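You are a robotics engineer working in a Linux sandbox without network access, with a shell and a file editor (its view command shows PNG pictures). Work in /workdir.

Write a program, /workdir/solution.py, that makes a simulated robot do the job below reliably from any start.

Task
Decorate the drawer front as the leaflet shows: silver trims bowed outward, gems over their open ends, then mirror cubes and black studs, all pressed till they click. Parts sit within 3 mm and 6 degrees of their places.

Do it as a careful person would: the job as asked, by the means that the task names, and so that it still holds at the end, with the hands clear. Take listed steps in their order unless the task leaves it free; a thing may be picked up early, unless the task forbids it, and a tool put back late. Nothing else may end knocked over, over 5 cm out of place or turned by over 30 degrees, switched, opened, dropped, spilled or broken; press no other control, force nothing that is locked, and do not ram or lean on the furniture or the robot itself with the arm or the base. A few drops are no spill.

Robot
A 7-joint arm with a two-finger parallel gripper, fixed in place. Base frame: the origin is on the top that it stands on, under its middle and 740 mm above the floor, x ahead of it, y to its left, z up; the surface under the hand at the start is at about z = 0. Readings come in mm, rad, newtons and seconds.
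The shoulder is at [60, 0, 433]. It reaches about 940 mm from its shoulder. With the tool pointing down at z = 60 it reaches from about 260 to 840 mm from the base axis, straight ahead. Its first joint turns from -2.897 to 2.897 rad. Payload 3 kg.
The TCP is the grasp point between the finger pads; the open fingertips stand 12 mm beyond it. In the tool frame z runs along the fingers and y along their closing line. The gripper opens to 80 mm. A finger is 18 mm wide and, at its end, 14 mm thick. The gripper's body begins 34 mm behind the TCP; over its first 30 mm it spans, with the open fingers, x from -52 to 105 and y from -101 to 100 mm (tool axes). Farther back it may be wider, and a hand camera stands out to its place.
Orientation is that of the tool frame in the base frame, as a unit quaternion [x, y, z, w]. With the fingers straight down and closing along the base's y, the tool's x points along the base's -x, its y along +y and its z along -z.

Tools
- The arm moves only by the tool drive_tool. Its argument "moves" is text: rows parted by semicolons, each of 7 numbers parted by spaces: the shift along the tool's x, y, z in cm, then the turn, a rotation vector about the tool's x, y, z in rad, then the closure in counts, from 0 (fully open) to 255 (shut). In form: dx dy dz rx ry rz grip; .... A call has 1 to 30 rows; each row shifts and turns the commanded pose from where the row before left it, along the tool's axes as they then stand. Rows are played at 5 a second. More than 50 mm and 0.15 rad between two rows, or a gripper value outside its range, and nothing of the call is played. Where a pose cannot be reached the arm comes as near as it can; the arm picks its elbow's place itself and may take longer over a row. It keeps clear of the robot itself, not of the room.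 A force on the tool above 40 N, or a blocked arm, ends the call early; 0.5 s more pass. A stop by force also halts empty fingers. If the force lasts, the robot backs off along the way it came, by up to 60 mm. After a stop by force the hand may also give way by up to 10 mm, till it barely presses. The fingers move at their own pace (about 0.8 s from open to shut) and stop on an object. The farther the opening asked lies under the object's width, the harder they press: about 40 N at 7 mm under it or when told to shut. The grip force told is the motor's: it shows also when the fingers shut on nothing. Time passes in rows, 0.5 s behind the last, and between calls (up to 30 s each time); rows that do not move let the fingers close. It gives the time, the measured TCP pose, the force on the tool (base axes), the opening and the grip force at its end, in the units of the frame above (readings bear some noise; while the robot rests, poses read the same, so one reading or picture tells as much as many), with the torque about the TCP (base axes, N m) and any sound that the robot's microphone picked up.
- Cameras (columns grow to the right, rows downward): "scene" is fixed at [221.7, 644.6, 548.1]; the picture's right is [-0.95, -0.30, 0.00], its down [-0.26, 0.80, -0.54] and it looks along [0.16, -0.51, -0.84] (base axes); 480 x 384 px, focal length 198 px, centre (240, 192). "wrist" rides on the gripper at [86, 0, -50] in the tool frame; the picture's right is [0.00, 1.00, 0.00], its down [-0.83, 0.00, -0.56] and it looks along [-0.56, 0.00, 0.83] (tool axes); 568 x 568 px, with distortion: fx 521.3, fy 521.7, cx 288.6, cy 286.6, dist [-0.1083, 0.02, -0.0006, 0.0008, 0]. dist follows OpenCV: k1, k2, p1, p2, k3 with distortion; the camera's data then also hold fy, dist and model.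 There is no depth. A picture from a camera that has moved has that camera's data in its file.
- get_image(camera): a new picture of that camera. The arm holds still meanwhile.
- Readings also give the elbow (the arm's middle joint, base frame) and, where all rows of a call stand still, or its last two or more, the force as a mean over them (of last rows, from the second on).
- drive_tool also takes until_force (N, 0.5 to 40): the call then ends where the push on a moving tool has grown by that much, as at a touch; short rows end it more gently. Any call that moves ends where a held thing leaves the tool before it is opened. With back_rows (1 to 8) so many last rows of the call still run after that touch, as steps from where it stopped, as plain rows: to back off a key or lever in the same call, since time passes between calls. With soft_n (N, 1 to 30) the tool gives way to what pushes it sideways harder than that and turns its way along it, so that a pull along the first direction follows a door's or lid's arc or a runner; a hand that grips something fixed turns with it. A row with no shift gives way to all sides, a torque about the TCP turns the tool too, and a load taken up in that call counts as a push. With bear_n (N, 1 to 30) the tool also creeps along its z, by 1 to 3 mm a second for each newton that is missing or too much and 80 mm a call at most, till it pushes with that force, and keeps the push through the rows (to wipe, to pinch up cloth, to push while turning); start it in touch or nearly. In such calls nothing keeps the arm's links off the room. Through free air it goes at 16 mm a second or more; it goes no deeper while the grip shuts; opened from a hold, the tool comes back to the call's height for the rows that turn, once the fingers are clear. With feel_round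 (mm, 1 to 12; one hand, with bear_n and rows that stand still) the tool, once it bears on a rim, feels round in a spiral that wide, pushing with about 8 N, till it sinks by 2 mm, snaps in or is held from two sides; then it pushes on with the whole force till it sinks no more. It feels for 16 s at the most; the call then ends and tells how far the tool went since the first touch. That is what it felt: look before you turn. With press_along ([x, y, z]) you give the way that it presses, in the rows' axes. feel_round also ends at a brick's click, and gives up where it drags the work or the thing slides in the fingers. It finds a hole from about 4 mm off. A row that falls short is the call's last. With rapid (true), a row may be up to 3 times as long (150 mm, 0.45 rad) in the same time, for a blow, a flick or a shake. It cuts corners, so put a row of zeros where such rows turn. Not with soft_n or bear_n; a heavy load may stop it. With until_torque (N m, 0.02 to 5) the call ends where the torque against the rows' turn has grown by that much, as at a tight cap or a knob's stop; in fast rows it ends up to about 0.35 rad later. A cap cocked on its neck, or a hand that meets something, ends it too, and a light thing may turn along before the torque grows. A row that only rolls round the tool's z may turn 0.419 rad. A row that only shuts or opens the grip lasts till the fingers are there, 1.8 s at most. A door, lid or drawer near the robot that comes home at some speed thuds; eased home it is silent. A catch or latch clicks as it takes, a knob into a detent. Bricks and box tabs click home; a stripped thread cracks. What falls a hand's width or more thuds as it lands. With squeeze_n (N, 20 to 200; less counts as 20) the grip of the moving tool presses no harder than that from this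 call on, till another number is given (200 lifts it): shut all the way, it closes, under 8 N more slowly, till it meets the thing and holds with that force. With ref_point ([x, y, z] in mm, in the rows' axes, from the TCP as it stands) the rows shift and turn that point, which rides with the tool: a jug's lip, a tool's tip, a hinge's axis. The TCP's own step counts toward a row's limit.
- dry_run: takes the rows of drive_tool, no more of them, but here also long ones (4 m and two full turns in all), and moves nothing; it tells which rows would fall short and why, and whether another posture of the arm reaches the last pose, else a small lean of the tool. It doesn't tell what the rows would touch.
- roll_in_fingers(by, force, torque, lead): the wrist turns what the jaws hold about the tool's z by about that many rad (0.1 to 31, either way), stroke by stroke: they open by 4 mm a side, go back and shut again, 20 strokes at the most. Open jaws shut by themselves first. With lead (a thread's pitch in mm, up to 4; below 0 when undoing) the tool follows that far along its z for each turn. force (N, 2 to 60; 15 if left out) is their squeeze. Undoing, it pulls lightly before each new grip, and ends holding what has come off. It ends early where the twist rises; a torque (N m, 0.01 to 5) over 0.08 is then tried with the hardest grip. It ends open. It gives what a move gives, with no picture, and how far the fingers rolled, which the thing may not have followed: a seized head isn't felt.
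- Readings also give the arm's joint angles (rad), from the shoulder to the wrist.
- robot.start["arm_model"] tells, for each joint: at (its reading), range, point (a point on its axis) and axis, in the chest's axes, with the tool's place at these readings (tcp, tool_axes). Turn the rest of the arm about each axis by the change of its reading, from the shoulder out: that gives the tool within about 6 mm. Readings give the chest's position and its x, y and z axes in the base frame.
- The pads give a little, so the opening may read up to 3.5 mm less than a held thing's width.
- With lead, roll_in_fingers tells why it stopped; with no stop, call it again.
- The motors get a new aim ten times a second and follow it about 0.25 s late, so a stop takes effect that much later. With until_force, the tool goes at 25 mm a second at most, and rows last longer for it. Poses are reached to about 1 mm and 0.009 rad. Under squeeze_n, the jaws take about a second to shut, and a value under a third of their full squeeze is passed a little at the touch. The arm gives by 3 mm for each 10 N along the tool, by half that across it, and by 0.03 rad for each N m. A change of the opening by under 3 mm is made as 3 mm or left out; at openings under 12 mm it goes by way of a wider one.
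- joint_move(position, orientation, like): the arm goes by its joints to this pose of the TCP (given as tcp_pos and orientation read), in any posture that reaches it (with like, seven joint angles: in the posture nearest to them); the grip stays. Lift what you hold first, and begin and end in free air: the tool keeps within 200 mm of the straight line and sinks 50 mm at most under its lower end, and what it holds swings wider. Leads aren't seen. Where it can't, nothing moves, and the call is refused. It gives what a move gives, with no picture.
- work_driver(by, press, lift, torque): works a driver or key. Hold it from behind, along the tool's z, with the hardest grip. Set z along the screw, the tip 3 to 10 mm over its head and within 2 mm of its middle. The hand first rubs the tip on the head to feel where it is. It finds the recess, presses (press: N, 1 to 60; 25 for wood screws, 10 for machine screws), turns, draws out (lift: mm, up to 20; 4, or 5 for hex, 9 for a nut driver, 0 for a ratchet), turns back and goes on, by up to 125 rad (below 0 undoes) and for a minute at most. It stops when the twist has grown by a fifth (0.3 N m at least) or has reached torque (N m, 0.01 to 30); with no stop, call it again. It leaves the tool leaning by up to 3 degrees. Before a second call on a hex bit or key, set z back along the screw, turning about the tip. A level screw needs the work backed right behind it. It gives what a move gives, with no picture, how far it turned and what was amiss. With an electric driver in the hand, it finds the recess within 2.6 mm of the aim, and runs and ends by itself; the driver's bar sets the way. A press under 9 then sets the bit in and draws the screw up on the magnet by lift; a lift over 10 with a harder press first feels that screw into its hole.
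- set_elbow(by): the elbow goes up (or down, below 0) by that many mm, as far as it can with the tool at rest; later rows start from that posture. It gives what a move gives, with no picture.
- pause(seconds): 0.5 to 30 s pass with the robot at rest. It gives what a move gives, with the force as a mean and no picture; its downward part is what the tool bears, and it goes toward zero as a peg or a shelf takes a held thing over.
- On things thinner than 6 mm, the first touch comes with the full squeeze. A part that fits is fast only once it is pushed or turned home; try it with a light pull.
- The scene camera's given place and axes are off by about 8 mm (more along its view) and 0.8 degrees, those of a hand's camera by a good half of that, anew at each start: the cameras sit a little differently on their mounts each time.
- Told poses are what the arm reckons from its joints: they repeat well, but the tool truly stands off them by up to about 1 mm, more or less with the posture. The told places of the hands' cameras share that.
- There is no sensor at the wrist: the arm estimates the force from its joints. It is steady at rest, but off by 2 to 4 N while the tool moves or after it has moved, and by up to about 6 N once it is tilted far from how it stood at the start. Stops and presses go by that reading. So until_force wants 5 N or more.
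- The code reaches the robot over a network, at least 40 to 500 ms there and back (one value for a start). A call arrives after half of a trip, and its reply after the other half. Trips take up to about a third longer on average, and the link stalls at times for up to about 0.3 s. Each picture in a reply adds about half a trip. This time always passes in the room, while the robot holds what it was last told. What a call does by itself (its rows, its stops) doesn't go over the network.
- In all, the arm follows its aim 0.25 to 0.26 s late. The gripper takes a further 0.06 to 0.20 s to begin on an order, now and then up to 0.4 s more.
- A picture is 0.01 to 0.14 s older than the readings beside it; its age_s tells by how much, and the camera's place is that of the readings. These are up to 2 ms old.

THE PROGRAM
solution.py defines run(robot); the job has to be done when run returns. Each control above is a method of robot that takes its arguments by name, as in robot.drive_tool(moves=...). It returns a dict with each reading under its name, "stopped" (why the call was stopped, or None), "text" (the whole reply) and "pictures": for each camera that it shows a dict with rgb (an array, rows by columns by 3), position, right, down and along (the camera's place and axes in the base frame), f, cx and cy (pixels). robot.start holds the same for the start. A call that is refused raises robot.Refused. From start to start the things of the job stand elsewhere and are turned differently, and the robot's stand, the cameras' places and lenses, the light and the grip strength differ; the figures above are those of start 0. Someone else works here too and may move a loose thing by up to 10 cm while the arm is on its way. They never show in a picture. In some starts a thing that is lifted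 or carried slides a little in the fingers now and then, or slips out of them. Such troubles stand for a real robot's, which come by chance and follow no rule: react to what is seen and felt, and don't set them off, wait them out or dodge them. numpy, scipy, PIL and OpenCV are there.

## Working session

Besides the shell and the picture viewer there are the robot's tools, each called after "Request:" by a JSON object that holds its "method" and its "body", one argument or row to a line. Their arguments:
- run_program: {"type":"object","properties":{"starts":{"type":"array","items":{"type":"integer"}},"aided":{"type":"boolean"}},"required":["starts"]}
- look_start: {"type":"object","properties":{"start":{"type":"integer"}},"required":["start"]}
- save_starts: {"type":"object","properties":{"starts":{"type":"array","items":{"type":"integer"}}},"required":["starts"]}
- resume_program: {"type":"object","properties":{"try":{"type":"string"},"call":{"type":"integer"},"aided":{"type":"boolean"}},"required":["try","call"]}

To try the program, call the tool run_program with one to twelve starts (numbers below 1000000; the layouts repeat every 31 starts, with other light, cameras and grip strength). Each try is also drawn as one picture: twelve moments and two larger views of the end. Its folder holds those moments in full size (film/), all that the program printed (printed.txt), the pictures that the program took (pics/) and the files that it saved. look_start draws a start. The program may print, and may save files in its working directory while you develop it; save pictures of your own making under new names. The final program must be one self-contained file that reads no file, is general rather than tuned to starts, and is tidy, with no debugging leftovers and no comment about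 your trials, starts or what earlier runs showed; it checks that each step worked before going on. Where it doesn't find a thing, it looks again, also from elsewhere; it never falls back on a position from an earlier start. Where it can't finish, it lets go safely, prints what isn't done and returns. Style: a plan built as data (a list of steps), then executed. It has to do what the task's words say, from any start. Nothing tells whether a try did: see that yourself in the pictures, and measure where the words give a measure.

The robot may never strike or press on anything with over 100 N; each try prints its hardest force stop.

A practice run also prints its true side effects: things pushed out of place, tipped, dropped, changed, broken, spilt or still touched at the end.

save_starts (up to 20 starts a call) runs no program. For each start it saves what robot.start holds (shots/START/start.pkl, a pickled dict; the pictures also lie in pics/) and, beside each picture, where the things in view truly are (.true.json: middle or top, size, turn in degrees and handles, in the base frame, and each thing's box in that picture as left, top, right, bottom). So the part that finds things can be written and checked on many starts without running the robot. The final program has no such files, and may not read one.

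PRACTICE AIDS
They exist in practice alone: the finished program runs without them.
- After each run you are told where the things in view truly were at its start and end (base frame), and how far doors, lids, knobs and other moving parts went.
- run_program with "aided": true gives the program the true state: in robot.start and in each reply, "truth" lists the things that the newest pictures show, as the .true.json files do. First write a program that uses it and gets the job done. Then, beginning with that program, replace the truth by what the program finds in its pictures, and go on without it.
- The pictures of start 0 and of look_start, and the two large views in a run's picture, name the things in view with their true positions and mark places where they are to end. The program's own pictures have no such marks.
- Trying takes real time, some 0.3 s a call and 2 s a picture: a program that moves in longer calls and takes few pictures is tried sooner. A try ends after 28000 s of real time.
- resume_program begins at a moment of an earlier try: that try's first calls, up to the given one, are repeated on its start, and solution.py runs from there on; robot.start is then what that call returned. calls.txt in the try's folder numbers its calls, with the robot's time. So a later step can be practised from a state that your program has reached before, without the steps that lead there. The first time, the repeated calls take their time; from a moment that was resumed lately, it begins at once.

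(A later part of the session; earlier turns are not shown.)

```bash
cd /workdir && cat src/30_arm.py src/40_vision.py
```

```text
# ---------------------------------------------------------------- moving the arm

OPEN, SHUT = 80.0, 0.0


class Arm:
    """The robot's controls, in terms of poses."""

    def __init__(self, robot, world):
        self.robot, self.world = robot, world
        self.reply = robot.start
        self.aim, self.opening = self.pose, OPEN
        self.load = np.zeros((0, 3))
        self.clicks = 0

    @property
    def pose(self):
        frame = pose(*self.reply["tcp_pos"])
        frame[:3, :3] = Rotation.from_quat(self.reply["orientation"]).as_matrix()
        return frame

    @property
    def joints(self):
        return np.array(self.reply["joint angles"], float)

    @property
    def force(self):
        return np.array(self.reply["ft_force"], float)

    @property
    def width(self):
        return self.reply["grip_width"]

    def call(self, control, **arguments):
        """Use a control, keep its readings and count the clicks that are heard."""
        reply = getattr(self.robot, control)(**arguments)
        if "tcp_pos" in reply:
            self.reply = reply
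        self.clicks += any(line.startswith("heard") and ("snap" in line or "click" in line)
                           for line in reply["text"].splitlines())
        return reply

    def go(self, goal=None, step=40.0, opening=None, still=0, **options):
        """Move in a straight line, so many mm a row, then stand for some rows. False if stopped."""
        goal = self.aim if goal is None else goal
        self.opening = self.opening if opening is None else opening
        shift = goal[:3, 3] - self.aim[:3, 3]
        turn = Rotation.from_matrix(self.aim[:3, :3].T @ goal[:3, :3]).as_rotvec()
        count = int(np.ceil(max(np.linalg.norm(shift) / step, np.linalg.norm(turn) / 0.12) - 1e-6))
        rows = []
        for i in range(count):
            axes = self.aim[:3, :3] @ Rotation.from_rotvec(turn * i / count).as_matrix()
            rows.append([*(shift @ axes / count / 10), *(turn / count)])
        rows += [[0] * 6] * (still if count else max(still, 1))
        grip = int(round(255 * (1 - np.clip(self.opening, SHUT, OPEN) / OPEN)))
        lines = [" ".join(f"{value:.5f}" for value in row) + f" {grip}" for row in rows]
        for first in range(0, len(lines), 30):
            if self.call("drive_tool", moves=";".join(lines[first:first + 30]), **options)["stopped"]:
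                self.aim = self.pose
                return False
        self.aim = goal
        return True

    def open(self, opening):
        """Set the fingers' opening, with the arm at rest."""
        if opening != self.opening:
            self.go(opening=opening)

    def settle(self):
        """Make up for how far the arm stands off its aim."""
        aim = self.aim
        miss = aim[:3, 3] - self.pose[:3, 3]
        if 0.35 < np.linalg.norm(miss[:2]) < 3:
            self.go(shifted(aim, miss * (1, 1, 0)))
            self.aim = aim

    def travel(self, goal, onward=None):
        """Go through free air to the goal, in a posture that also suits the onward pose."""
        relief = self.world.relief()
        joints, cost = self.world.postures(goal)
        if onward is not None:
            others, other_cost = self.world.postures(onward)
            jumps = abs(joints[:, None] - others).max(-1)
            cost = cost + (other_cost + 4 * jumps).min(1, initial=100)
        cost = cost + 0.02 * ((joints - self.joints) ** 2).sum(1)
        for _ in range(6):
            if not np.isfinite(cost).any():
                break
            end = joints[cost.argmin()]
            cost[abs(joints - end).max(1) < 0.25] = np.inf
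            for route in self.routes(end, relief):
                try:
                    for via in route[:-1]:
                        self.swing(Body(via[None]).frames[0], via)
                    self.swing(goal, end)
                    return
                except self.robot.Refused as refusal:
                    note("REFUSED", refusal, self.joints, route)
                    continue
        raise Trouble("the arm finds no way to where it has to go")

    def swing(self, goal, joints):
        self.call("joint_move", position=goal[:3, 3].tolist(), like=joints.tolist(),
                  orientation=Rotation.from_matrix(goal[:3, :3]).as_quat().tolist())
        self.aim = self.pose if self.reply["stopped"] else goal
        if self.reply["stopped"]:
            raise Trouble(f"the arm was stopped on its way: {self.reply['stopped']}")

    def routes(self, end, relief):
        """Lists of postures that lead to the end: low and direct, else by way of raised postures."""
        def hub(joints):
            x, y = Body(joints[None]).frames[0, :2, 3] - SHOULDER[:2]
            return np.array([np.arctan2(y, x), -0.1, 0, 2.3, 0, 0.95, joints[6]])

        for raised in (False, True):
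            stops = [self.joints, hub(self.joints), hub(end), end] if raised else [self.joints, end]
            legs = [self.route(a, b, relief, 3) for a, b in zip(stops, stops[1:])]
            if all(legs):
                yield sum(legs, [])

    def route(self, start, end, relief, depth):
        """Postures that lead from start to end; a way that is not clear is split in the middle."""
        if self.clear(start, end, relief):
            return [end]
        middle = (start + end) / 2
        frames = Body(np.array([start, middle, end])).frames
        level = max(frames[1, 2, 3], frames[[0, 2], 2, 3].mean())
        for rise in (8, 50, 140) if depth else ():
            via = shifted(frames[1], UP * (level + rise - frames[1, 2, 3]))
            joints, strain = self.world.postures(via)
            if len(joints):
                via = joints[(((joints - middle) ** 2).sum(1) + 0.1 * strain).argmin()]
                if abs(via - middle).max() < 0.8 and self.clear(via, via, relief):
                    first = self.route(start, via, relief, depth - 1)
                    second = first and self.route(via, end, relief, depth - 1)
                    if second:
                        return first + second
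        return None

    def clear(self, start, end, relief):
        """Whether the arm and its load stay clear while the joints turn evenly from start to end."""
        body = Body(np.linspace(start, end, 3 + int(abs(end - start).max() / 0.04)))
        points = np.vstack([lattice([-10, 10], [-55, -30, 0, 30, 55], [12]), PALM_POINTS[::2], self.load])
        points = points @ body.frames[:, :3, :3].transpose(0, 2, 1) + body.frames[:, None, :3, 3]
        spare = np.stack([body.own_room() - 6, self.world.room(body) + 2, relief.gap(points, 12).min(1) - 12])
        if (spare < np.minimum(0, spare[:, :1] - 1)).any() or (spare[:, -1] < -6).any():
            return False
        tcp = body.frames[:, :3, 3]
        astray = np.linalg.norm(tcp - np.linspace(tcp[0], tcp[-1], len(tcp)), axis=1).max()
        return astray < 150 and tcp[:, 2].min() > tcp[[0, -1], 2].min() - 35

    def view_poses(self, point, distance, yaws, leans):
        """Hand poses from which the camera looks at the point, the handiest first."""
        relief, found = self.world.relief(), []
        for rank, lean in enumerate(leans):
            for yaw in yaws:
                frame = hand_pose((0, 0, 0), yaw, lean)
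                eye = point - frame[:3, :3] @ CAMERA_AXIS * distance
                frame[:3, 3] = eye - frame[:3, :3] @ CAMERA_PLACE
                joints, strain = self.world.postures(frame)
                if len(joints) and relief.gap(np.linspace(point + 40 * UP, eye, 20), 8).min() > 0:
                    cost = strain + 0.03 * ((joints - self.joints) ** 2).sum(1)
                    found.append((cost.min() + 0.5 * rank, frame))
            if any(cost < 0.5 * rank + 0.8 for cost, _ in found):
                break
        return [frame for _, frame in sorted(found, key=lambda entry: entry[0])]

    def aim_camera(self, point, distance, yaws=range(0, 360, 20), leans=(34, 46, 22, 58, 10, 0)):
        for frame in self.view_poses(np.asarray(point, float), distance, yaws, leans)[:4]:
            try:
                self.travel(frame)
                return True
            except Trouble:
                if self.reply["stopped"]:
                    raise
        return False


# ---------------------------------------------------------------- seeing the drawer

class Picture:
    """A picture with its camera's data. `mount` corrects the camera's told place."""

    def __init__(self, data, mount=np.eye(4)):
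        self.rgb, self.mount = np.asarray(data["rgb"], np.float32), mount
        self.told = np.eye(4)
        self.told[:3] = np.stack([data[key] for key in ("right", "down", "along", "position")], 1)
        self.focal = np.array([data["f"], data.get("fy", data["f"])])
        self.centre = np.array([data["cx"], data["cy"]])
        self.distortion = data.get("dist", np.zeros(5))

    def eye(self):
        return (self.told @ self.mount)[:3, 3]

    def pixels(self, points, mount=None):
        """Where points appear; those far out of view are put outside the picture."""
        seen = local(self.told @ (self.mount if mount is None else mount), points)
        x, y = np.moveaxis(seen[..., :2] / np.maximum(seen[..., 2:], 1), -1, 0)
        k1, k2, p1, p2 = self.distortion[:4]
        r2 = x * x + y * y
        radial = 1 + k1 * r2 + k2 * r2 * r2
        bent = np.stack([x * radial + 2 * p1 * x * y + p2 * (r2 + 2 * x * x),
                         y * radial + 2 * p2 * x * y + p1 * (r2 + 2 * y * y)], -1)
        return np.where(seen[..., 2:] > 1, bent * self.focal + self.centre, -1e4)

    def shows(self, pixels):
        """Whether pixels lie in the picture, clear of the corners that the open fingers hide."""
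        u, v = np.moveaxis(pixels / self.rgb.shape[1::-1], -1, 0)
        return (abs(u - 0.5) < 0.495) & (abs(v - 0.5) < 0.495) & ((v < 0.75) | (abs(u - 0.5) < 0.27))

    def from_above(self, frame, xs, ys):
        """The picture redrawn on a grid in the frame's level plane, and which cells it shows."""
        x, y = np.meshgrid(xs, ys)
        pixels = self.pixels(placed(frame, np.stack([x, y, 0 * x], -1))).astype(np.float32)
        image = cv2.remap(self.rgb, pixels, None, cv2.INTER_LINEAR, borderMode=cv2.BORDER_REPLICATE)
        return image, self.shows(pixels)


def within(x, y, box, margin=0):
    return (x > box[0] - margin) & (x < box[1] + margin) & (y > box[2] - margin) & (y < box[3] + margin)


def find_board(pictures):
    """The drawer's rough pose, from the green around it, or None."""
    step = 6
    xs, ys = np.arange(-500, 1300, step), np.arange(-1000, 1300, step)
    votes, views = 0, 0
    for picture in pictures:
        image, shown = picture.from_above(pose(z=BOARD_TOP + 4), xs, ys)
        red, green, blue = np.moveaxis(image, -1, 0)
        votes = votes + shown * np.where((green > 1.02 * red + 1) & (green > 1.04 * blue + 1), 1.0, -0.4)
        views = views + shown
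    evidence = (votes / np.maximum(views, 1)).astype(np.float32)
    span = np.arange(-540, 541, step)
    grid = np.stack([*np.meshgrid(span, span), np.zeros((len(span),) * 2)], -1)

    def match(yaw):
        x, y, _ = np.moveaxis(local(pose(yaw=yaw), grid), -1, 0)
        felt = within(x, y, BOARD, -6) & ~within(x, y, DRAWER)
        pattern = np.where(felt, 1, -1.0 * within(x, y, BOARD, 50)) / felt.sum()
        _, score, _, (column, row) = cv2.minMaxLoc(cv2.matchTemplate(evidence, pattern.astype(np.float32), cv2.TM_CCORR))
        return score, yaw, xs[column] - span[0], ys[row] - span[0]

    rough = max(map(match, range(0, 360, 4)))[1]
    score, yaw, x, y = max(map(match, rough + np.arange(-3, 3.1, 0.5)))
    find_board.score = score
    return pose(x, y, 0, yaw) if score > 0.45 else None


def woodiness(picture):
    """High where the picture is orange, near zero where it is white, grey or black."""
    brightness = picture.rgb.sum(-1)
    white = np.median(picture.rgb[brightness >= np.percentile(brightness, 75)], 0)
    red, _, blue = np.moveaxis(picture.rgb / white, -1, 0)
    return cv2.GaussianBlur(red - blue, (0, 0), 0.7)


def peg_offset(picture, wood, pegs, reach):
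    """How many pixels from their expected places the pegs appear."""
    pattern = np.zeros(wood.shape, np.float32)
    for peg in pegs:
        cv2.fillConvexPoly(pattern, cv2.convexHull(picture.pixels(peg).round().astype(np.int32)), 1)
    pattern -= cv2.GaussianBlur(pattern, (0, 0), 8)
    scores = cv2.matchTemplate(np.pad(wood, reach), pattern, cv2.TM_CCORR)
    return np.array(cv2.minMaxLoc(scores)[3]) - reach


def outline_edges(picture, image, solid, reach, offset=0, least=0.02):
    """Points on a convex solid's outline, their outward normals and where the image drops there."""
    corners = picture.pixels(solid) + offset
    first = cv2.convexHull(corners.astype(np.float32), returnPoints=False)[:, 0]
    second = np.roll(first, -1)
    sides = corners[second] - corners[first]
    lengths = np.linalg.norm(sides, axis=1)
    ends = np.r_[0, np.cumsum(lengths)]
    walk = np.arange(0, ends[-1], 3.0)
    side = np.searchsorted(ends, walk, "right") - 1
    share = ((walk - ends[side]) / lengths[side])[:, None]
    points = solid[first[side]] * (1 - share) + solid[second[side]] * share
    expected = corners[first[side]] + share * sides[side]
    normals = sides[side][:, ::-1] * [1, -1] / lengths[side, None]
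    normals *= np.sign(dot(normals, expected - corners.mean(0)))[:, None]
    steps = np.arange(-reach, reach + 0.1, 0.5)
    probes = expected[:, None] + steps[:, None] * normals[:, None]
    drop = -2 * np.gradient(ndimage.map_coordinates(image, [probes[..., 1], probes[..., 0]], order=1), axis=1)
    best = np.clip(drop.argmax(1), 1, len(steps) - 2)
    before, peak, after = (drop[np.arange(len(best)), best + i] for i in (-1, 0, 1))
    fine = steps[best] + 0.5 * np.clip((before - after) / (2 * (before - 2 * peak + after) - 1e-9), -1, 1)
    return tuple(values[peak > least] for values in (points, normals, expected + fine[:, None] * normals))


def small_motion(values):
    """A pose from a shift in mm and a rotation vector in hundredths of a rad."""
    motion = pose(*values[:3])
    motion[:3, :3] = Rotation.from_rotvec(np.asarray(values[3:]) / 100).as_matrix()
    return motion


def calibrate(pictures, drawer):
    """The drawer's pose and the camera's mount that best explain the pegs' outlines, or None."""
    woods = [woodiness(picture) for picture in pictures]
    values = np.zeros(9)

    def unpack(values):
        return drawer @ pose(values[0], values[1], 0, values[2]), small_motion(values[3:])

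    for reach in (5, 5, 3, 2.5):
        frame, mount = unpack(values)
        edges = []
        for picture, wood in zip(pictures, woods):
            picture.mount = mount
            pegs = [placed(frame, peg) for peg in WOODEN_PEGS]
            pegs = [peg for peg in pegs if picture.shows(picture.pixels(peg)).all()]
            offset = peg_offset(picture, wood, pegs, 50) if reach > 3 else 0
            for peg in pegs:
                points, normals, seen = outline_edges(picture, wood, peg, reach, offset)
                edges.append((picture, local(frame, points), normals, seen))

        def misses(values):
            frame, mount = unpack(values)
            return np.concatenate([dot(picture.pixels(placed(frame, points), mount) - seen, normals)
                                   for picture, points, normals, seen in edges] + [0.3 * values])

        if sum(len(points) for _, points, _, _ in edges) < 60 * len(pictures):
            return None
        fit = optimize.least_squares(misses, values, loss="soft_l1", f_scale=0.7, max_nfev=20)
        values = fit.x
    calibrate.info = values, np.median(abs(fit.fun)), len(fit.fun)
    return unpack(values) if np.median(abs(fit.fun)) < 1.0 else None
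```

```bash
cd /workdir && cat src/50_parts.py src/60_plan.py
```

```text
# ---------------------------------------------------------------- seeing the loose parts

SILVERY, BLACK = 0, 1


def white_of(pictures, drawer):
    """The colour that the camera gives to the white drawer."""
    colours = []
    for picture in pictures:
        image, shown = picture.from_above(shifted(drawer, SEAT * UP), np.arange(-220, 220, 2), np.arange(-75, 75, 2))
        colours.append(np.median(image[shown], 0))
    white = np.median(colours, 0)
    return (white / white.mean()).astype(np.float32)


def edge_directions(image, floor):
    """Edges as a strength that levels off at 1, times the cosine and sine of twice their direction."""
    image = image.reshape(*image.shape[:2], -1)
    dy, dx = np.gradient(image, axis=(0, 1))
    strength = (dx * dx + dy * dy).sum(-1) + floor ** 2
    return (dx * dx - dy * dy).sum(-1) / strength, 2 * (dx * dy).sum(-1) / strength


def cues(image, step):
    """For each cell: how silvery it is, how black it is, and its edge directions."""
    logs = cv2.GaussianBlur(np.log(image + 8), (0, 0), 0.7)
    red, green, blue = np.moveaxis(logs, -1, 0)
    plain = np.clip(1.15 - (green - blue + 0.6 * np.maximum(green - red, 0)) / 0.26, 0, 1)
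    around = cv2.medianBlur(np.clip(45 * (red + green) / 2, 0, 255).astype(np.uint8), int(25 / step) * 2 + 1) / 45
    black = np.clip((around - (red + green) / 2 - 0.15) / 0.45, 0, 1)
    shades = np.stack([logs.mean(-1), 1.5 * (green - red), 1.5 * (green - blue)], -1)
    return np.stack([plain * (1 - black), black * (0.3 + 0.7 * plain), *edge_directions(shades, 0.075)], -1).astype(np.float32)


@dataclass(frozen=True, eq=False)
class Look:
    """How a part looks from above while it rests in a certain way."""

    kind: Kind
    rest: np.ndarray   # its pose on a level top
    level: float       # the height of its outline
    period: int        # the turn after which it looks the same
    cue: int
    least: float       # the score from which it counts as seen

    @functools.cache
    def pattern(self, yaw, step, eye=(0, 0, 1e6)):
        """Weights for the cues, which give 1 for a perfect match; the eye is in the frame of its place."""
        solids = [placed(pose(yaw=yaw) @ self.rest, solid) for solid in self.kind.solids]
        if self.cue == SILVERY and self.rest[2, 2] == 1:   # upright sides only mirror what is around them
            solids = [solid[solid[:, 2] > self.level - 2] for solid in solids]
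        solids = [(eye + (solid - eye) * (self.level - eye[2]) / (solid[:, 2:] - eye[2]))[:, :2] for solid in solids]
        half, fine = int(self.radius() / step) + int(9 / step), 4
        mask = np.zeros(((2 * half + 1) * fine,) * 2, np.float32)
        for solid in solids:
            corners = ((solid / step + half + 0.5) * fine - 0.5) * 16
            cv2.fillConvexPoly(mask, cv2.convexHull(corners.round().astype(np.int32)), 1, shift=4)
        outside = cv2.distanceTransform(np.uint8(mask == 0), cv2.DIST_L2, 5) * step / fine
        if self.kind is CUBE:
            mask *= cv2.distanceTransform(np.uint8(mask), cv2.DIST_L2, 5) * step / fine < 1.7
        mask, band = (cv2.resize(np.float32(layer), None, fx=1 / fine, fy=1 / fine, interpolation=cv2.INTER_AREA)
                      for layer in (mask, (outside > 0) & (outside < 4)))
        edges = np.stack(edge_directions(cv2.GaussianBlur(mask, (0, 0), 0.6), 1.0), -1)
        weights = np.zeros((*mask.shape, 4), np.float32)
        weights[..., self.cue] = 0.5 * (mask / mask.sum() - band / band.sum())
        weights[..., 2:] = 0.5 * edges / np.linalg.norm(edges, axis=-1).sum()
        return weights

    def radius(self):
        return np.linalg.norm(placed(self.rest, np.vstack(self.kind.solids))[:, :2], axis=1).max()


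def lying(kind, tilt, roll):
    """The pose of a part that has fallen over toward its x, centred and resting on the top."""
    rest = pose(pitch=tilt) @ pose(yaw=roll) @ pose(z=-kind.height / 2)
    return shifted(rest, -UP * placed(rest, np.vstack(kind.solids))[:, 2].min())


LOOKS = [Look(TRIM, pose(), 24, 360, SILVERY, 0.42), Look(GEM, pose(), 25.5, 120, SILVERY, 0.45),
         Look(CUBE, pose(), 24.5, 90, SILVERY, 0.48), Look(STUD, pose(), 10, 1, BLACK, 0.45),
         Look(GEM, lying(GEM, 84, -90), 16, 360, SILVERY, 0.38), Look(GEM, lying(GEM, 71, 90), 19, 360, SILVERY, 0.38)]


@dataclass(eq=False)
class Sighting:
    score: float
    look: Look
    place: np.ndarray   # level, on the top that the part rests on

    def part(self):
        return Part(self.look.kind, self.place @ self.look.rest)


def support(drawer, point):
    """The height of the top under this point."""
    x, y, _ = local(drawer, point)
    return SEAT if within(x, y, DRAWER) else BOARD_TOP if within(x, y, BOARD) else 0.0


def in_view(picture, drawer, xs, ys, height):
    """The picture from above in the drawer's frame, and the cells in which loose parts can show."""
    frame = shifted(drawer, height * UP)
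    image, shown = picture.from_above(frame, xs, ys)
    x, y = np.meshgrid(xs, ys)
    cells, eye = placed(frame, np.stack([x, y, 0 * x], -1)), picture.eye()
    plate = (*ROBOT_PLATE[[0, -1], 0], *ROBOT_PLATE[[0, -1], 1])
    for level in ROBOT_PLATE[[0, -1], 2]:
        crossing = cells + (eye - cells) * (level - height) / (eye[2] - height)
        shown &= ~within(crossing[..., 0], crossing[..., 1], plate, 6)
    return image, shown & ~within(x, y, DRAWER, 4) & (y < 215)


def sight(picture, white, drawer, box, looks, floor=BOARD_TOP):
    """The parts that a picture shows with their middles in this box of the drawer's frame, best first."""
    step, found = 1.25, []
    for look in looks:
        half = len(look.pattern(0, step)) // 2
        xs, ys = (np.arange(low - half * step, high + half * step, step) for low, high in (box[:2], box[2:]))
        image, shown = in_view(picture, drawer, xs, ys, floor + look.level)
        field = cues(image / white, step) * shown[..., None]
        yaws = range(0, look.period, 4 if look.kind is TRIM else 10)
        scores = np.stack([cv2.matchTemplate(field, look.pattern(yaw, step), cv2.TM_CCORR) for yaw in yaws])
        best = scores.max(0)
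        for row, column in np.argwhere((best > look.least) & (best == ndimage.maximum_filter(best, 11))):
            point, eye = placed(drawer, (xs[column + half], ys[row + half], floor + look.level)), picture.eye()
            top = support(drawer, point)
            point += (point - eye) * (top - floor) / (point[2] - eye[2])
            place = pose(*point[:2], top, yaw_of(drawer) + yaws[scores[:, row, column].argmax()])
            found.append(Sighting(best[row, column], look, place))
    return found


def overlap(a, b):
    """Whether two parts would stand in each other."""
    middles = [np.array([solid.mean(0)[:2] for solid in part.solids()]) for part in (a, b)]
    return np.linalg.norm(middles[0][:, None] - middles[1], axis=-1).min() < 17


def distinct(sightings):
    kept = []
    for sighting in sorted(sightings, key=lambda entry: -entry.score):
        if not any(overlap(sighting.part(), other.part()) for other in kept):
            kept.append(sighting)
    return kept


def sharpen(picture, white, sighting):
    """The same sighting, fitted to a fraction of a millimetre."""
    step, look = 0.4, sighting.look
    pattern = look.pattern(0, step, tuple(local(sighting.place, picture.eye())))
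    half = len(pattern) // 2
    span = np.arange(-half - 60, half + 61) * step
    image, shown = picture.from_above(shifted(sighting.place, look.level * UP), span, span)
    field = cues(image / white, step) * shown[..., None]

    def misfit(values):
        warp = cv2.getRotationMatrix2D((half, half), -values[2], 1)
        warp[:, 2] += 60 + values[:2] / step
        window = cv2.warpAffine(field, warp, pattern.shape[:2], flags=cv2.INTER_LINEAR | cv2.WARP_INVERSE_MAP)
        return -float((window * pattern).sum())

    turn = 0 if look.period == 1 else 60 / look.radius()
    simplex = [[-0.5, -0.5, -turn / 2], [1, 0, 0], [0, 1, 0], [0, 0, turn]]
    fit = optimize.minimize(misfit, np.zeros(3), method="Nelder-Mead",
                            options={"initial_simplex": simplex, "xatol": 0.03, "fatol": 1e-4})
    return Sighting(-fit.fun, look, sighting.place @ pose(*fit.x[:2], 0, fit.x[2]))


# ---------------------------------------------------------------- choosing grasps

LEANS = (0, 10, -10, 20, -20, 30, -26, 40, 50, 60)
HOVER = 62.0


@dataclass(eq=False)
class Transfer:
    part: Part
    grasp: np.ndarray    # the hand's pose when it takes the part
    opening: float       # of the fingers as they come down
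    target: np.ndarray   # the part's pose at the end
    cost: float


def tilt_of(frame):
    return np.degrees(np.arccos(np.clip(abs(frame[2, 2]), 0, 1)))


def grasp_poses(part, relief):
    """Ways to take a part with the fingers closing level: (cost, hand pose, opening, rise still allowed)."""
    for point, yaw in part.kind.grasps:
        turned = part.pose @ pose(yaw=yaw + 90)
        if abs(turned[2, 0]) > 0.2:
            continue
        yaw = yaw_of(turned) - 90
        for lean, slide in itertools.product(LEANS, (0, 2.5, -2.5) if part.kind is not TRIM else (0,)):
            frame = hand_pose(placed(part.pose, point) + placed(pose(yaw=yaw), (slide, 0, 0)), yaw, lean)
            for spare in (16, 8):
                rise, most = relief.shortfall(frame, part.kind.width + spare), 4 if part.upright() else 8
                if rise <= most:
                    cost = 0.15 * abs(slide) + 0.03 * (16 - spare) + 0.05 * rise
                    yield cost, shifted(frame, rise * UP), part.kind.width + spare, most - rise
                    break


def plan_transfer(world, part, targets, steepest):
    """The easiest way to carry a part to one of the targets, (cost, pose), or None."""
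    after, options, strains = world.relief(without=part), [], {}
    for cost, grasp, opening, most in grasp_poses(part, world.relief()):
        grip = np.linalg.inv(part.pose) @ grasp
        for extra, target in targets:
            end = target @ grip
            if tilt_of(end) <= steepest and end[2, 2] < 0:
                options.append((cost + extra + (tilt_of(end) / 22) ** 2, grasp, end, opening, most, target))

    def strain(frame):
        key = (*np.round(frame[:3, 3] / 8), *np.round(frame[:3, :3], 2).flat)
        if key not in strains:
            strains[key] = world.strain(frame, shifted(frame, HOVER * UP))
        return strains[key]

    best = None
    for cost, grasp, end, opening, most, target in sorted(options, key=lambda option: option[0]):
        if best and cost >= best.cost:
            break
        rise = after.shortfall(end, part.kind.width + 7)
        if rise > (most if part.upright() else 0) or not np.isfinite(strain(grasp)):
            continue
        cost += 0.05 * rise + strain(grasp) + strain(end) + 0.002 * abs((yaw_of(end) - yaw_of(grasp) + 180) % 360 - 180)
        if cost < (best.cost if best else np.inf):
            best = Transfer(part, shifted(grasp, rise * UP), opening, target, cost)
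    return best


def plan_fitting(world, part, place):
    if not part.upright():
        return None
    return plan_transfer(world, part, [(0, place @ pose(yaw=turn)) for turn in part.kind.turns], 42)


def free_spots(world, part, count=8):
    """Spots on the board with room for the part and the fingers, easy to reach and near it: (cost, point)."""
    spots = placed(world.drawer, lattice(np.arange(-390, 391, 15), np.arange(-75, 166, 15), [BOARD_TOP]))
    spots = spots[world.relief(without=part).gap(spots, 58 if part.kind is TRIM else 38) >= 0]
    reach = np.linalg.norm(spots[:, :2] - SHOULDER[:2], axis=1)
    costs = np.linalg.norm(spots - part.pose[:3, 3], axis=1) / 400 + np.maximum(0, abs(reach - 480) - 130) / 80
    chosen = []
    for index in np.argsort(costs):
        if all(np.linalg.norm(spots[index] - spot) > 55 for _, spot in chosen):
            chosen.append((costs[index], spots[index]))
    return chosen[:count]


def stood_up(part):
    """The part's pose on a level top: upright, or tipped a little to the side on which it lies now."""
    if part.upright():
        return pose()
    heading = np.degrees(np.arctan2(part.pose[1, 2], part.pose[0, 2]))
    roll = yaw_of(pose(pitch=-np.degrees(np.arccos(part.pose[2, 2]))) @ pose(yaw=-heading) @ part.pose)
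    return lying(part.kind, 8, roll)


def resting_places(world, part):
    rest = stood_up(part)
    return [(cost, pose(*spot, yaw) @ rest) for cost, spot in free_spots(world, part) for yaw in range(0, 360, 30)]



def next_tap(place, kind, misses):
    """The offset from the place at which the pegs are most likely to be found, after these misses."""
    span = np.arange(-6, 6.1, 0.5)
    offsets = lattice(span, [0] if kind is TRIM else span, [0]) @ place[:3, :3].T
    chance = np.exp(-np.linalg.norm(offsets, axis=1) / 1.1)
    for miss in misses:
        chance *= 1 - 0.97 * np.exp(-(np.linalg.norm((offsets - miss)[:, :2], axis=1) / 1.2) ** 4)
    return offsets[((np.linalg.norm(offsets[:, None] - offsets, axis=-1) < 1.1) @ chance).argmax()]
```

```bash
cd /workdir && cat src/70_job.py dev/devlib.py dev/rep.sh dev/lib.py dev/data.py
```

```text
# ---------------------------------------------------------------- the job

@dataclass(frozen=True, eq=False)
class Step:
    name: str
    kind: Kind
    place: np.ndarray           # in the drawer's frame
    aside: tuple = (0, 0, 0)    # how far it keeps off its neighbours until it is just over its peg


def side_name(place):
    x, y = place[:2, 3]
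    return " ".join(word for word, used in (("far", y > 0), ("near", y < 0), ("right", x > 0), ("left", x < 0)) if used)


PLAN = ([Step(f"the {side_name(place)} trim", TRIM, place) for place in TRIM_PLACES]
        + [Step(f"the {side_name(place)} gem", GEM, place, (0, 7 * np.sign(place[1, 3]), 0)) for place in GEM_PLACES]
        + [Step(f"the {side_name(place)} cube", CUBE, place, 2.5 * np.sign(place[:3, 3]) * (1, 1, 0))
           for place in INNER_CUBE_PLACES + OUTER_CUBE_PLACES]
        + [Step(f"the {side_name(place)} stud", STUD, place) for place in STUD_PLACES])
SEARCH_AREA = (-540, 540, -190, 195)
ATTEMPTS, TAPS, PUSH = 7, 14, 32


class Job:
    def __init__(self, robot):
        self.world = World()
        self.arm = Arm(robot, self.world)
        self.mount, self.white = np.eye(4), np.ones(3, np.float32)
        self.held, self.grip = None, None

    # ---- looking

    def picture(self):
        return Picture(self.arm.call("get_image", camera="wrist")["pictures"]["wrist"], self.mount)

    def view(self, point, distance, **choices):
        """A picture of a point from that far, or None if the camera cannot get there."""
        self.arm.open(OPEN)
        return self.picture() if self.arm.aim_camera(point, distance, **choices) else None

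    def find_drawer(self):
        """Find the drawer and correct the hand camera's place; gives the pictures taken from high up."""
        pictures = [Picture(data) for data in self.arm.reply["pictures"].values()]
        for bearing in (45, 0, 90, -45, 135, -90, None):
            self.world.drawer = find_board(pictures)
            if self.world.drawer is not None:
                overview = [self.view(placed(self.world.drawer, (x, 40, 10)), 390) for x in (-360, -120, 120, 360)]
                overview = [picture for picture in overview if picture]
                pictures += overview
                self.world.drawer = find_board(overview or pictures)
                if self.world.drawer is not None and self.measure_drawer():
                    for picture in overview:
                        picture.mount = self.mount
                    return overview
                self.world.drawer = None
            if bearing is not None:
                picture = self.view(placed(pose(*SHOULDER[:2], 0, bearing), (400, 0, 0)), 520)
                pictures += [picture] if picture else []
        raise Trouble("the drawer front was not found")

    def measure_drawer(self):
        """Look at the pegs from several sides and fit the drawer and the camera to them."""
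        pictures = []
        for x in (170, 0, -170):
            point = placed(self.world.drawer, (x, 0, 30))
            pictures.append(self.view(point, 210))
            turned = yaw_of(self.arm.pose) + 180 + np.arange(90, 271, 20)
            pictures.append(self.view(point, 210, yaws=turned, leans=(5, 15, 25, 50)))
        pictures = [picture for picture in pictures if picture]
        fit = calibrate(pictures, self.world.drawer) if len(pictures) >= 4 else None
        if fit:
            self.world.drawer, self.mount = fit
            self.white = white_of(pictures, self.world.drawer)
        note("calibrated", calibrate.info, self.world.drawer[:2, 3], yaw_of(self.world.drawer), self.white)
        return fit is not None

    def shows_whole(self, picture, part):
        points = np.vstack(part.solids())
        steep = picture.eye() - points.mean(0)
        return picture.shows(picture.pixels(points)).all() and steep[2] > 0.8 * np.linalg.norm(steep)

    def study(self, picture, box=SEARCH_AREA, floor=BOARD_TOP):
        """Bring the list of loose parts up to date with a picture; gives its sightings in the box."""
        drawer = self.world.drawer
        xs, ys = np.arange(box[0], box[1] + 1, 5), np.arange(box[2], box[3] + 1, 5)
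        rows, columns = np.nonzero(in_view(picture, drawer, xs, ys, floor + 20)[1])
        if not len(rows):
            return []
        box = (xs[columns.min()], xs[columns.max()] + 1, ys[rows.min()], ys[rows.max()] + 1)
        sightings = sight(picture, self.white, drawer, box, LOOKS, floor)
        loose = [part for part in self.world.loose
                 if not (within(*local(drawer, part.middle())[:2], box, -6) and self.shows_whole(picture, part))]
        for part in (sighting.part() for sighting in distinct(sightings)):
            others = [other for other in loose if not overlap(part, other)]
            if len(others) == len(loose) or self.shows_whole(picture, part):
                loose = others + [part]
        self.world.loose = loose
        return sightings

    def missing(self):
        """Whether fewer parts of some kind are known than the plan needs."""
        known = [part.kind for part in self.world.loose + self.world.fitted]
        return any(known.count(step.kind) < sum(other.kind is step.kind for other in PLAN) for step in PLAN)

    def search(self, around, pictures=(), distance=380):
        """Look over the table, outward from a point, until no part is missing."""
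        xs, ys = np.arange(*SEARCH_AREA[:2], 5), np.arange(*SEARCH_AREA[2:], 5)
        x, y = np.meshgrid(xs, ys)
        cells = placed(self.world.drawer, np.stack([x, y, 0 * x + BOARD_TOP], -1))
        unseen = Relief([ROBOT_PLATE]).gap(cells, 25) > 0
        unseen &= ~within(x, y, DRAWER, 30)
        nearness = 1 / (1 + (np.linalg.norm(cells - around, axis=-1) / 250) ** 2)
        pictures = list(pictures)
        while pictures or (self.missing() and unseen.sum() > 20):
            if pictures:
                picture = pictures.pop()
            else:
                spot = (ndimage.gaussian_filter(unseen * nearness, 14) * unseen).argmax()
                point = cells.reshape(-1, 3)[spot]
                unseen &= np.linalg.norm(cells - point, axis=-1) > 60
                picture = self.view(point, distance)
            if picture:
                self.study(picture)
                shown = picture.from_above(shifted(self.world.drawer, 30 * UP), xs, ys)[1]
                unseen &= ~ndimage.binary_erosion(shown, iterations=7, border_value=1)
        note("search", [(p.kind.name, local(self.world.drawer, p.pose[:3, 3]).round(), p.upright()) for p in self.world.loose])

    def inspect(self, part):
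        """Look at a part from close above. Gives it with its exact pose, or None if it is not there."""
        drawer = self.world.drawer
        for _ in range(2):
            middle = part.middle()
            picture = self.view(middle, 190)
            self.world.loose = [other for other in self.world.loose if other is not part]
            if picture is None:
                return None
            x, y, _ = local(drawer, middle)
            sightings = self.study(picture, (x - 75, x + 75, y - 75, y + 75), support(drawer, middle))
            near = sorted((entry for entry in sightings if np.linalg.norm((entry.part().middle() - middle)[:2]) < 45
                           and entry.look.kind is part.kind), key=lambda entry: -entry.score)
            near = [sharpen(picture, self.white, entry) for entry in near[:3] if entry.score > near[0].score - 0.1]
            if not near:
                return None
            best = max(near, key=lambda entry: entry.score)
            part = best.part()
            if any(overlap(part, other) and other.kind is not part.kind for other in self.world.loose):
                return None
            self.world.loose = [other for other in self.world.loose if not overlap(part, other)] + [part]
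            note("inspect", part.kind.name, LOOKS.index(best.look), round(best.score, 2), part.pose[:3, 3], round(yaw_of(best.place), 1))
            if np.linalg.norm((part.middle() - middle)[:2]) < 20:
                break
        return part

    # ---- taking and setting down

    def pick(self, transfer):
        """Take a part and lift it."""
        arm, part, grasp = self.arm, transfer.part, transfer.grasp
        note("pick", part.kind.name, "grasp", grasp[:3, 3], "yaw %.0f" % (yaw_of(grasp) + 180), "z", grasp[:3, 2], "open", transfer.opening, "cost %.2f" % transfer.cost)
        arm.open(transfer.opening)
        arm.travel(shifted(grasp, HOVER * UP), onward=grasp)
        if not (arm.go(shifted(grasp, 30 * UP), step=16) and arm.go(grasp, step=3, until_force=9)):
            arm.go(shifted(arm.pose, HOVER * UP), step=16)
            raise Trouble(f"the fingers touched something on the way down to the {part.kind.name}")
        arm.settle()
        arm.open(SHUT)
        brief("shut", arm.reply)
        if abs(arm.width - part.kind.width + 1) > 3.5:
            arm.open(transfer.opening)
            arm.go(shifted(grasp, HOVER * UP), step=16)
            raise Trouble(f"the fingers did not close on the {part.kind.name} as expected")
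        self.held, self.grip = part, np.linalg.inv(arm.pose) @ part.pose
        self.grip[1, 3] = (np.linalg.inv(grasp) @ part.pose)[1, 3]   # the fingers have centred it
        self.world.loose.remove(part)
        arm.load = placed(self.grip, np.vstack(part.kind.solids))
        arm.go(shifted(grasp, HOVER * UP), step=16)
        self.check_hold()

    def check_hold(self):
        if abs(self.arm.width - self.held.kind.width + 1) > 4:
            raise Trouble(f"the {self.held.kind.name} slipped out of the fingers")

    def hand_for(self, target):
        """The hand's pose that puts the held part at the target."""
        return target @ np.linalg.inv(self.grip)

    def let_go(self, rise=HOVER):
        """Open the fingers a little and lift them off; gives the part as it was left."""
        arm, part = self.arm, Part(self.held.kind, self.arm.pose @ self.grip)
        arm.open(part.kind.width + 7)
        self.held, arm.load = None, arm.load[:0]
        arm.go(shifted(arm.aim, rise * UP), step=12)
        return part

    def set_down(self, target):
        """Stand the held part on the board."""
        arm, end = self.arm, self.hand_for(target)
        note("set down", target[:3, 3], end[:3, 3], end[:3, 2])
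        arm.travel(shifted(end, HOVER * UP), onward=end)
        self.check_hold()
        if arm.go(shifted(end, 22 * UP), step=14) and arm.go(shifted(end, 6 * UP), step=2, until_force=6):
            arm.go(shifted(end, -8 * UP), step=1, until_force=6)
        brief("touch %.1f" % (arm.pose[2, 3] - end[2, 3]), arm.reply)
        part = self.let_go()
        part.pose = pose(*part.pose[:2, 3], BOARD_TOP, yaw_of(part.pose))
        self.world.loose.append(part)

    # ---- fitting

    def press(self, most, free, lowest):
        """Push down in short steps, giving way sideways, till a click, that force or the lowest height."""
        arm, clicks = self.arm, self.arm.clicks
        for _ in range(20):
            push = arm.force - free
            if arm.clicks > clicks or push[2] > most - 2 or arm.pose[2, 3] < lowest:
                break
            move = (*np.clip(0.1 * push[:2], -0.8, 0.8), -np.clip((most - push[2]) / 4, 1, 2.5))
            arm.go(shifted(arm.aim, move), step=1.3, still=2)
            brief("  press %.1f" % (arm.pose[2, 3] - self.ref), arm.reply)
        return arm.clicks > clicks

    def ease_off(self, free):
        """Take the push off without lifting."""
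        arm = self.arm
        arm.go(shifted(arm.aim, max(0.0, arm.force[2] - free[2] - 3) / 3.6 * UP), step=3)
        brief("  eased %.1f" % (arm.pose[2, 3] - self.ref), arm.reply)

    def find_pegs(self, step, home):
        """Tap around the place until the held part sinks over its pegs. Gives the force read in free air."""
        arm, rim, misses = self.arm, home[2, 3] + PEG_TOP - SEAT, []
        aside = self.world.drawer[:3, :3] @ step.aside
        arm.go(shifted(home, 36 * UP + aside), step=9)
        if not arm.go(shifted(home, 15 * UP + aside), step=1.5, until_force=7):
            brief("early %.1f" % (arm.pose[2, 3] - self.ref), arm.reply)
            rim = arm.pose[2, 3]
            if rim > home[2, 3] + 21:
                raise Trouble("something is in the way")
            arm.go(shifted(arm.aim, 3 * UP), step=1.5)
        offset = np.zeros(3)
        for _ in range(TAPS):
            above = shifted(home, offset + (rim + 3 - home[2, 3]) * UP)
            arm.go(above, step=1, until_force=9)
            arm.settle()
            free = arm.force
            arm.go(shifted(arm.aim, -18 * UP), step=0.8, until_force=6)
            brief("tap %s %s" % (offset, arm.pose[:3, 3] - home[:3, 3]), arm.reply)
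            for most in (9, 18):
                if arm.pose[2, 3] > rim - 9 and (most == 9 or arm.pose[2, 3] < rim - 1.5):
                    self.press(most, free, rim - 9)
            if arm.pose[2, 3] < rim - 7:
                return free
            self.check_hold()
            misses.append(arm.pose[:3, 3] - home[:3, 3])
            offset = next_tap(home @ self.grip, self.held.kind, misses)
            arm.go(shifted(arm.aim, (rim + 3 - arm.aim[2, 3]) * UP), step=2)
        raise Trouble("the pegs were not found")

    def insert(self, step, target):
        """Lower the held part over its pegs, press it home and make sure that it sits."""
        arm, home, clicks = self.arm, self.hand_for(target), self.arm.clicks
        self.ref = home[2, 3]
        arm.travel(shifted(home, 50 * UP + self.world.drawer[:3, :3] @ step.aside), onward=home)
        self.check_hold()
        spy_grip(self)
        free = self.find_pegs(step, home)
        if arm.clicks == clicks:
            self.press(PUSH, free, home[2, 3] - 6)
        self.ease_off(free)
        part = self.let_go()
        spy_placed(self, Part(part.kind, target))
        part.pose = target
        if arm.clicks == clicks:
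            proud = self.press_on_top(part)
            if arm.clicks == clicks and not (part.kind is TRIM and abs(proud) < 2):
                self.world.loose.append(part)
                raise Trouble(f"the {part.kind.name} did not click home")
        self.world.fitted.append(part)
        note("RESULT", step.name, "clicked" if arm.clicks > clicks else "seated")

    def press_on_top(self, part):
        """Press a part that sits on its pegs with the shut fingertips. Gives how proud of its seat it stays."""
        arm = self.arm
        top = arm.aim.copy()
        top[:3, 3] = placed(part.pose, (0, 0, part.kind.height))
        top[2, 3] += top[2, 3] - placed(top, finger_points(SHUT))[:, 2].min()
        self.ref = top[2, 3]
        arm.open(SHUT)
        arm.go(shifted(top, 20 * UP), step=12)
        free = arm.force
        arm.go(shifted(top, -4 * UP), step=1, until_force=6)
        brief("top %.1f" % (arm.pose[2, 3] - self.ref), arm.reply)
        self.press(PUSH + 2 if arm.pose[2, 3] < top[2, 3] + 8 else 12, free, top[2, 3] - 3)
        proud = arm.pose[2, 3] - top[2, 3]
        self.ease_off(free)
        arm.go(shifted(top, 45 * UP), step=12)
        return proud

    def choose(self, kind, place):
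        """The loose part of this kind that is best taken for this place."""
        for distance in (380, 300):
            if not any(part.kind is kind for part in self.world.loose):
                self.search(place[:3, 3], distance=distance)
        parts = sorted((part for part in self.world.loose if part.kind is kind), key=lambda part: apart(part.pose, place))
        if not parts:
            raise Trouble(f"no loose {kind.name} was found")
        return next((part for part in parts if plan_fitting(self.world, part, place)), parts[0])

    def attempt(self, step):
        """One go at a step: fit a part, or bring one to where it can be taken better. Whether it is done."""
        place = self.world.drawer @ step.place
        known = self.choose(step.kind, place)
        part = self.inspect(known)
        if part is None:
            self.search(known.middle())
            return False
        transfer = plan_fitting(self.world, part, place)
        if transfer:
            self.pick(transfer)
            self.insert(step, transfer.target)
            return True
        transfer = plan_transfer(self.world, part, resting_places(self.world, part), 66)
        if transfer is None:
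            raise Trouble(f"the hand finds no way to take the {part.kind.name}")
        self.pick(transfer)
        self.set_down(transfer.target)
        return False

    def recover(self):
        """Get the hand clear and empty again, and look for a part that has gone astray."""
        arm = self.arm
        arm.go(shifted(arm.pose, max(0, 110 - arm.pose[2, 3]) * UP), step=10)
        if self.held and abs(arm.width - self.held.kind.width + 1) < 4:
            self.put_back()
        elif self.held:
            self.held, arm.load = None, arm.load[:0]
            self.search(arm.pose[:3, 3])
            spy_all(self)

    def put_back(self):
        """Stand the held part on a free spot of the board."""
        part = Part(self.held.kind, self.arm.pose @ self.grip)
        ends = [(cost + self.world.strain(self.hand_for(target)), target)
                for cost, target in resting_places(self.world, part)[:48]]
        self.set_down(min(ends, key=lambda entry: entry[0])[1])

    def carry_out(self, step):
        for _ in range(ATTEMPTS):
            try:
                if self.attempt(step):
                    return
            except Trouble as trouble:
                print(f"{step.name}: {trouble}")
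                self.recover()
        raise Trouble(f"{step.name} could not be fitted")


def run(robot):
    job, done = Job(robot), 0
    spy_on(job)
    try:
        job.search(np.zeros(3), job.find_drawer())
        for step in PLAN:
            note("STEP", step.name, job.arm.reply["t"])
            job.carry_out(step)
            done += 1
    except Trouble as trouble:
        print(f"Stopped: {trouble}. Not done: {', '.join(step.name for step in PLAN[done:])}.")
    spy_end(job)

import pickle, time
np.set_printoptions(precision=2,suppress=True,linewidth=170)
KINDS={'bowed trim':TRIM,'gem plug':GEM,'mirror cube':CUBE,'black gem stud':STUD}
def truth_drawer(tr):
    for t in tr:
        if t['name']=='drawer front': return pose(*t['centre'][:2],0,t['yaw'])
def truth_part(t):
    k=KINDS[t['name']]; off={TRIM:(7.6,0),GEM:(0,2.9)}.get(k,(0,0))
    return Part(k,pose(*t['centre'][:2],t['foot_top_z'][0],t['yaw'])@pose(*off))
def merge_truth(known,tr):
    for t in tr:
        if t['name'] in KINDS and not any(u['name']==t['name'] and np.hypot(*(np.array(u['centre'])-t['centre'])[:2])<8 for u in known): known.append(t)
def brief(tag,r):
    extra=[l for l in r['text'].split('\n') if not l.split(':')[0] in ('t','tcp_pos','orientation','ft_force','torque','grip_width','grasp_force','joint angles','elbow','chest position','chest axes',"joints allow a turn about the tool's z of",'truth')]
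    print(tag,"#%d"%SPY.get("n",0),"t",r["t"],r['tcp_pos'],'F',r['ft_force'],'T',r['torque'],'w',r['grip_width'],r["grasp_force"],[e[:16] for e in extra if not e.startswith("mean") and not e.startswith("stops so")])
import builtins
_log=None
def print(*a,**k):
    global _log
    if _log is None: _log=open('log.txt','w')
    builtins.print(*a,**k,file=_log,flush=True)
note=print
SPY={'things':[]}
def spy_on(job):
    arm=job.arm; call=arm.call; SPY['n']=0; SPY['things']=list(arm.reply.get('truth') or [])
    SPY['aided']='truth' in arm.reply
    def spy(c,**a):
        w=arm.width; q=arm.joints
        r=call(c,**a); SPY['n']+=1
        if c=='joint_move': print('JM',SPY['n'],r['t'],q.tolist(),np.round(a['like'],3).tolist(),arm.joints.tolist())
        for l in r['text'].splitlines():
            if l.startswith('heard') and 'snap' not in l: print('SOUND call',SPY['n'],c,l)
        if r.get('stopped') and 'as much as was asked' not in r['stopped']: print('STOP call',SPY['n'],c,r['stopped'])
        if job.held is not None and abs(arm.width-w)>0.6 and arm.opening==SHUT: print('WIDTH call',SPY['n'],c,w,'->',arm.width,arm.reply['tcp_pos'])
        for t in r.get('truth') or []:
            if t['name'] in ('leaflet','drawer front','green project board'):
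                old=SPY.get(t['name'])
                if old is None or np.abs(np.array(old['centre'])-t['centre']).max()>1.5 or abs(old['yaw']-t['yaw'])>1.5:
                    if old: print('MOVED call',SPY['n'],c,t['name'],old['centre'],old['yaw'],'->',t['centre'],t['yaw'])
                    SPY[t['name']]=t
        if r.get('truth'): SPY['now']=r['truth']
        return r
    arm.call=spy
def spy_cmp(part):
    c=[t for t in SPY.get('now',[]) if KINDS.get(t['name']) is part.kind]
    if not c: return 'unseen'
    t=min(c,key=lambda t:np.linalg.norm(np.array(t['centre'])-part.middle()))
    q=truth_part(t); per={TRIM:360,GEM:120,CUBE:90,STUD:1e-6}[part.kind]
    return 'd',q.pose[:3,3]-part.pose[:3,3],'dyaw %.1f'%((t['yaw']-yaw_of(part.pose)+per/2)%per-per/2),'tilt',t['tilt']
def spy_grip(job):
    if not SPY['aided']: return
    job.picture(); print('GRIP call',SPY['n'],*spy_cmp(Part(job.held.kind,job.arm.pose@job.grip)))
def spy_placed(job,part):
    if not SPY['aided']: return
    job.picture(); print('PLACED call',SPY['n'],*spy_cmp(part))
def spy_all(job):
    print('ALL',[(t['name'],t['centre'],t['yaw'],t['tilt']) for t in SPY.get('now',[]) if t['name'] in KINDS])
def spy_end(job):
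    print('END',job.arm.reply['t'],'calls',SPY['n'],'fitted',len(job.world.fitted))
#!/bin/bash
# short report of runs
for d in "$@"; do echo "== $d"; grep -E "^(SOUND|STOP|WIDTH|MOVED|ALL|END|REFUSED|Stopped|the |early)" $d/log.txt | cut -c1-${W:-200}; echo "taps per part: $(awk '/^tap/{n++} /^RESULT/{printf "%d%s ", n, substr($NF,1,1); n=0}' $d/log.txt)"; tail -3 $d/printed.txt; done
import glob,sys
sys.path.insert(0,'/workdir/dev')
_src=''.join(open(f).read() for f in sorted(glob.glob('/workdir/src/*.py')))
open('/tmp/_all.py','w').write(_src)
exec(compile(_src,'/tmp/_all.py','exec'))
exec(open('/workdir/dev/devlib.py').read().split('import builtins')[0])
import data
import pickle,glob,re,sys,numpy as np
def sets(pattern='runs/01[1-9]_start*'):
    out={}
    for f in sorted(glob.glob('/workdir/'+pattern+'/data.pkl')):
        out[int(re.search(r'start(\d+)',f).group(1))]=f
    return out
def get(s): return pickle.load(open(sets()[s],'rb'))
```

View /workdir/start0/pics/000_scene.png

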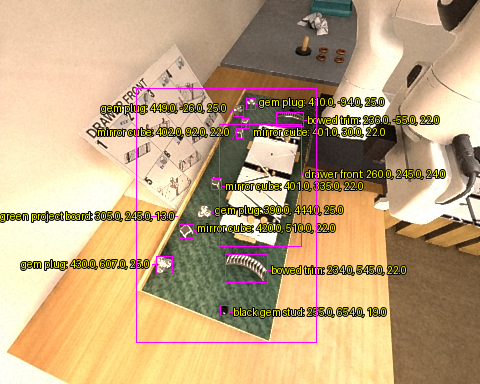

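```bash
cd /workdir && ls runs | tail -20; ls runs/021_start0 runs/021_start0/film; cat shots/0/pics/000_scene.true.json | head -c 3000; ls shots | wc -l
```

```text
012_start4
012_start6
012_start7
012_start8
012_start9
013_start7
014_start7
015_start7
016_start1
017_start7
018_start7
019_start7
020_start7
021_start0
021_start2
021_start3
021_start4
021_start5
021_start7
022_start7
runs/021_start0:
calls.txt
film
film.png
log.txt
pics
printed.txt
solution.py

runs/021_start0/film:
00_0s.png
01_5s.png
02_13s.png
03_18s.png
04_23s.png
05_45s.png
06_58s.png
07_64s.png
08_69s.png
09_74s.png
10_79s.png
11_82s.png
{"time_s": 0.0, "things": [{"name": "bowed trim", "centre": [234.0, 545.0, 22.0], "size": [42.0, 100.0, 24.0], "yaw": -94.0, "tilt": 0, "foot_top_z": [10.0, 34.0], "box": [225, 254, 267, 282]}, {"name": "bowed trim", "centre": [236.0, -55.0, 22.0], "size": [42.0, 100.0, 24.0], "yaw": -86.0, "tilt": 0, "foot_top_z": [10.0, 34.0], "box": [276, 112, 303, 126]}, {"name": "gem plug", "centre": [390.0, 444.0, 25.0], "size": [40.0, 38.0, 31.0], "yaw": -95.0, "tilt": 0, "foot_top_z": [10.0, 41.0], "box": [197, 205, 211, 219]}, {"name": "gem plug", "centre": [430.0, 607.0, 25.0], "size": [40.0, 38.0, 31.0], "yaw": -61.0, "tilt": 0, "foot_top_z": [10.0, 41.0], "box": [156, 256, 172, 273]}, {"name": "gem plug", "centre": [449.0, -26.0, 25.0], "size": [40.0, 38.0, 31.0], "yaw": 123.0, "tilt": 0, "foot_top_z": [10.0, 41.0], "box": [233, 105, 243, 116]}, {"name": "gem plug", "centre": [410.0, -94.0, 25.0], "size": [40.0, 38.0, 31.0], "yaw": 3.0, "tilt": 0, "foot_top_z": [10.0, 41.0], "box": [246, 98, 255, 109]}, {"name": "mirror cube", "centre": [420.0, 510.0, 22.0], "size": [24.0, 24.0, 24.0], "yaw": -121.0, "tilt": 0, "foot_top_z": [10.0, 35.0], "box": [179, 224, 193, 238]}, {"name":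 "mirror cube", "centre": [401.0, 335.0, 22.0], "size": [24.0, 24.0, 24.0], "yaw": 90.0, "tilt": 0, "foot_top_z": [10.0, 35.0], "box": [211, 178, 221, 189]}, {"name": "mirror cube", "centre": [402.0, 92.0, 22.0], "size": [24.0, 24.0, 24.0], "yaw": 95.0, "tilt": 0, "foot_top_z": [10.0, 35.0], "box": [236, 128, 243, 138]}, {"name": "mirror cube", "centre": [401.0, 30.0, 22.0], "size": [24.0, 24.0, 24.0], "yaw": 85.0, "tilt": 0, "foot_top_z": [10.0, 35.0], "box": [241, 118, 249, 128]}, {"name": "black gem stud", "centre": [255.0, 654.0, 19.0], "size": [20.0, 20.0, 18.0], "yaw": 57.0, "tilt": 0, "foot_top_z": [10.0, 28.0], "box": [220, 305, 229, 315]}, {"name": "drawer front", "centre": [260.0, 245.0, 24.0], "size": [450.0, 161.0, 28.0], "yaw": -90.0, "tilt": 0, "foot_top_z": [10.0, 38.0], "box": [219, 124, 301, 246]}, {"name": "green project board", "centre": [305.0, 245.0, 13.0], "size": [870.0, 330.0, 26.0], "yaw": -90.0, "tilt": 0, "foot_top_z": [0.0, 26.0], "box": [136, 88, 316, 342]}]}31
```

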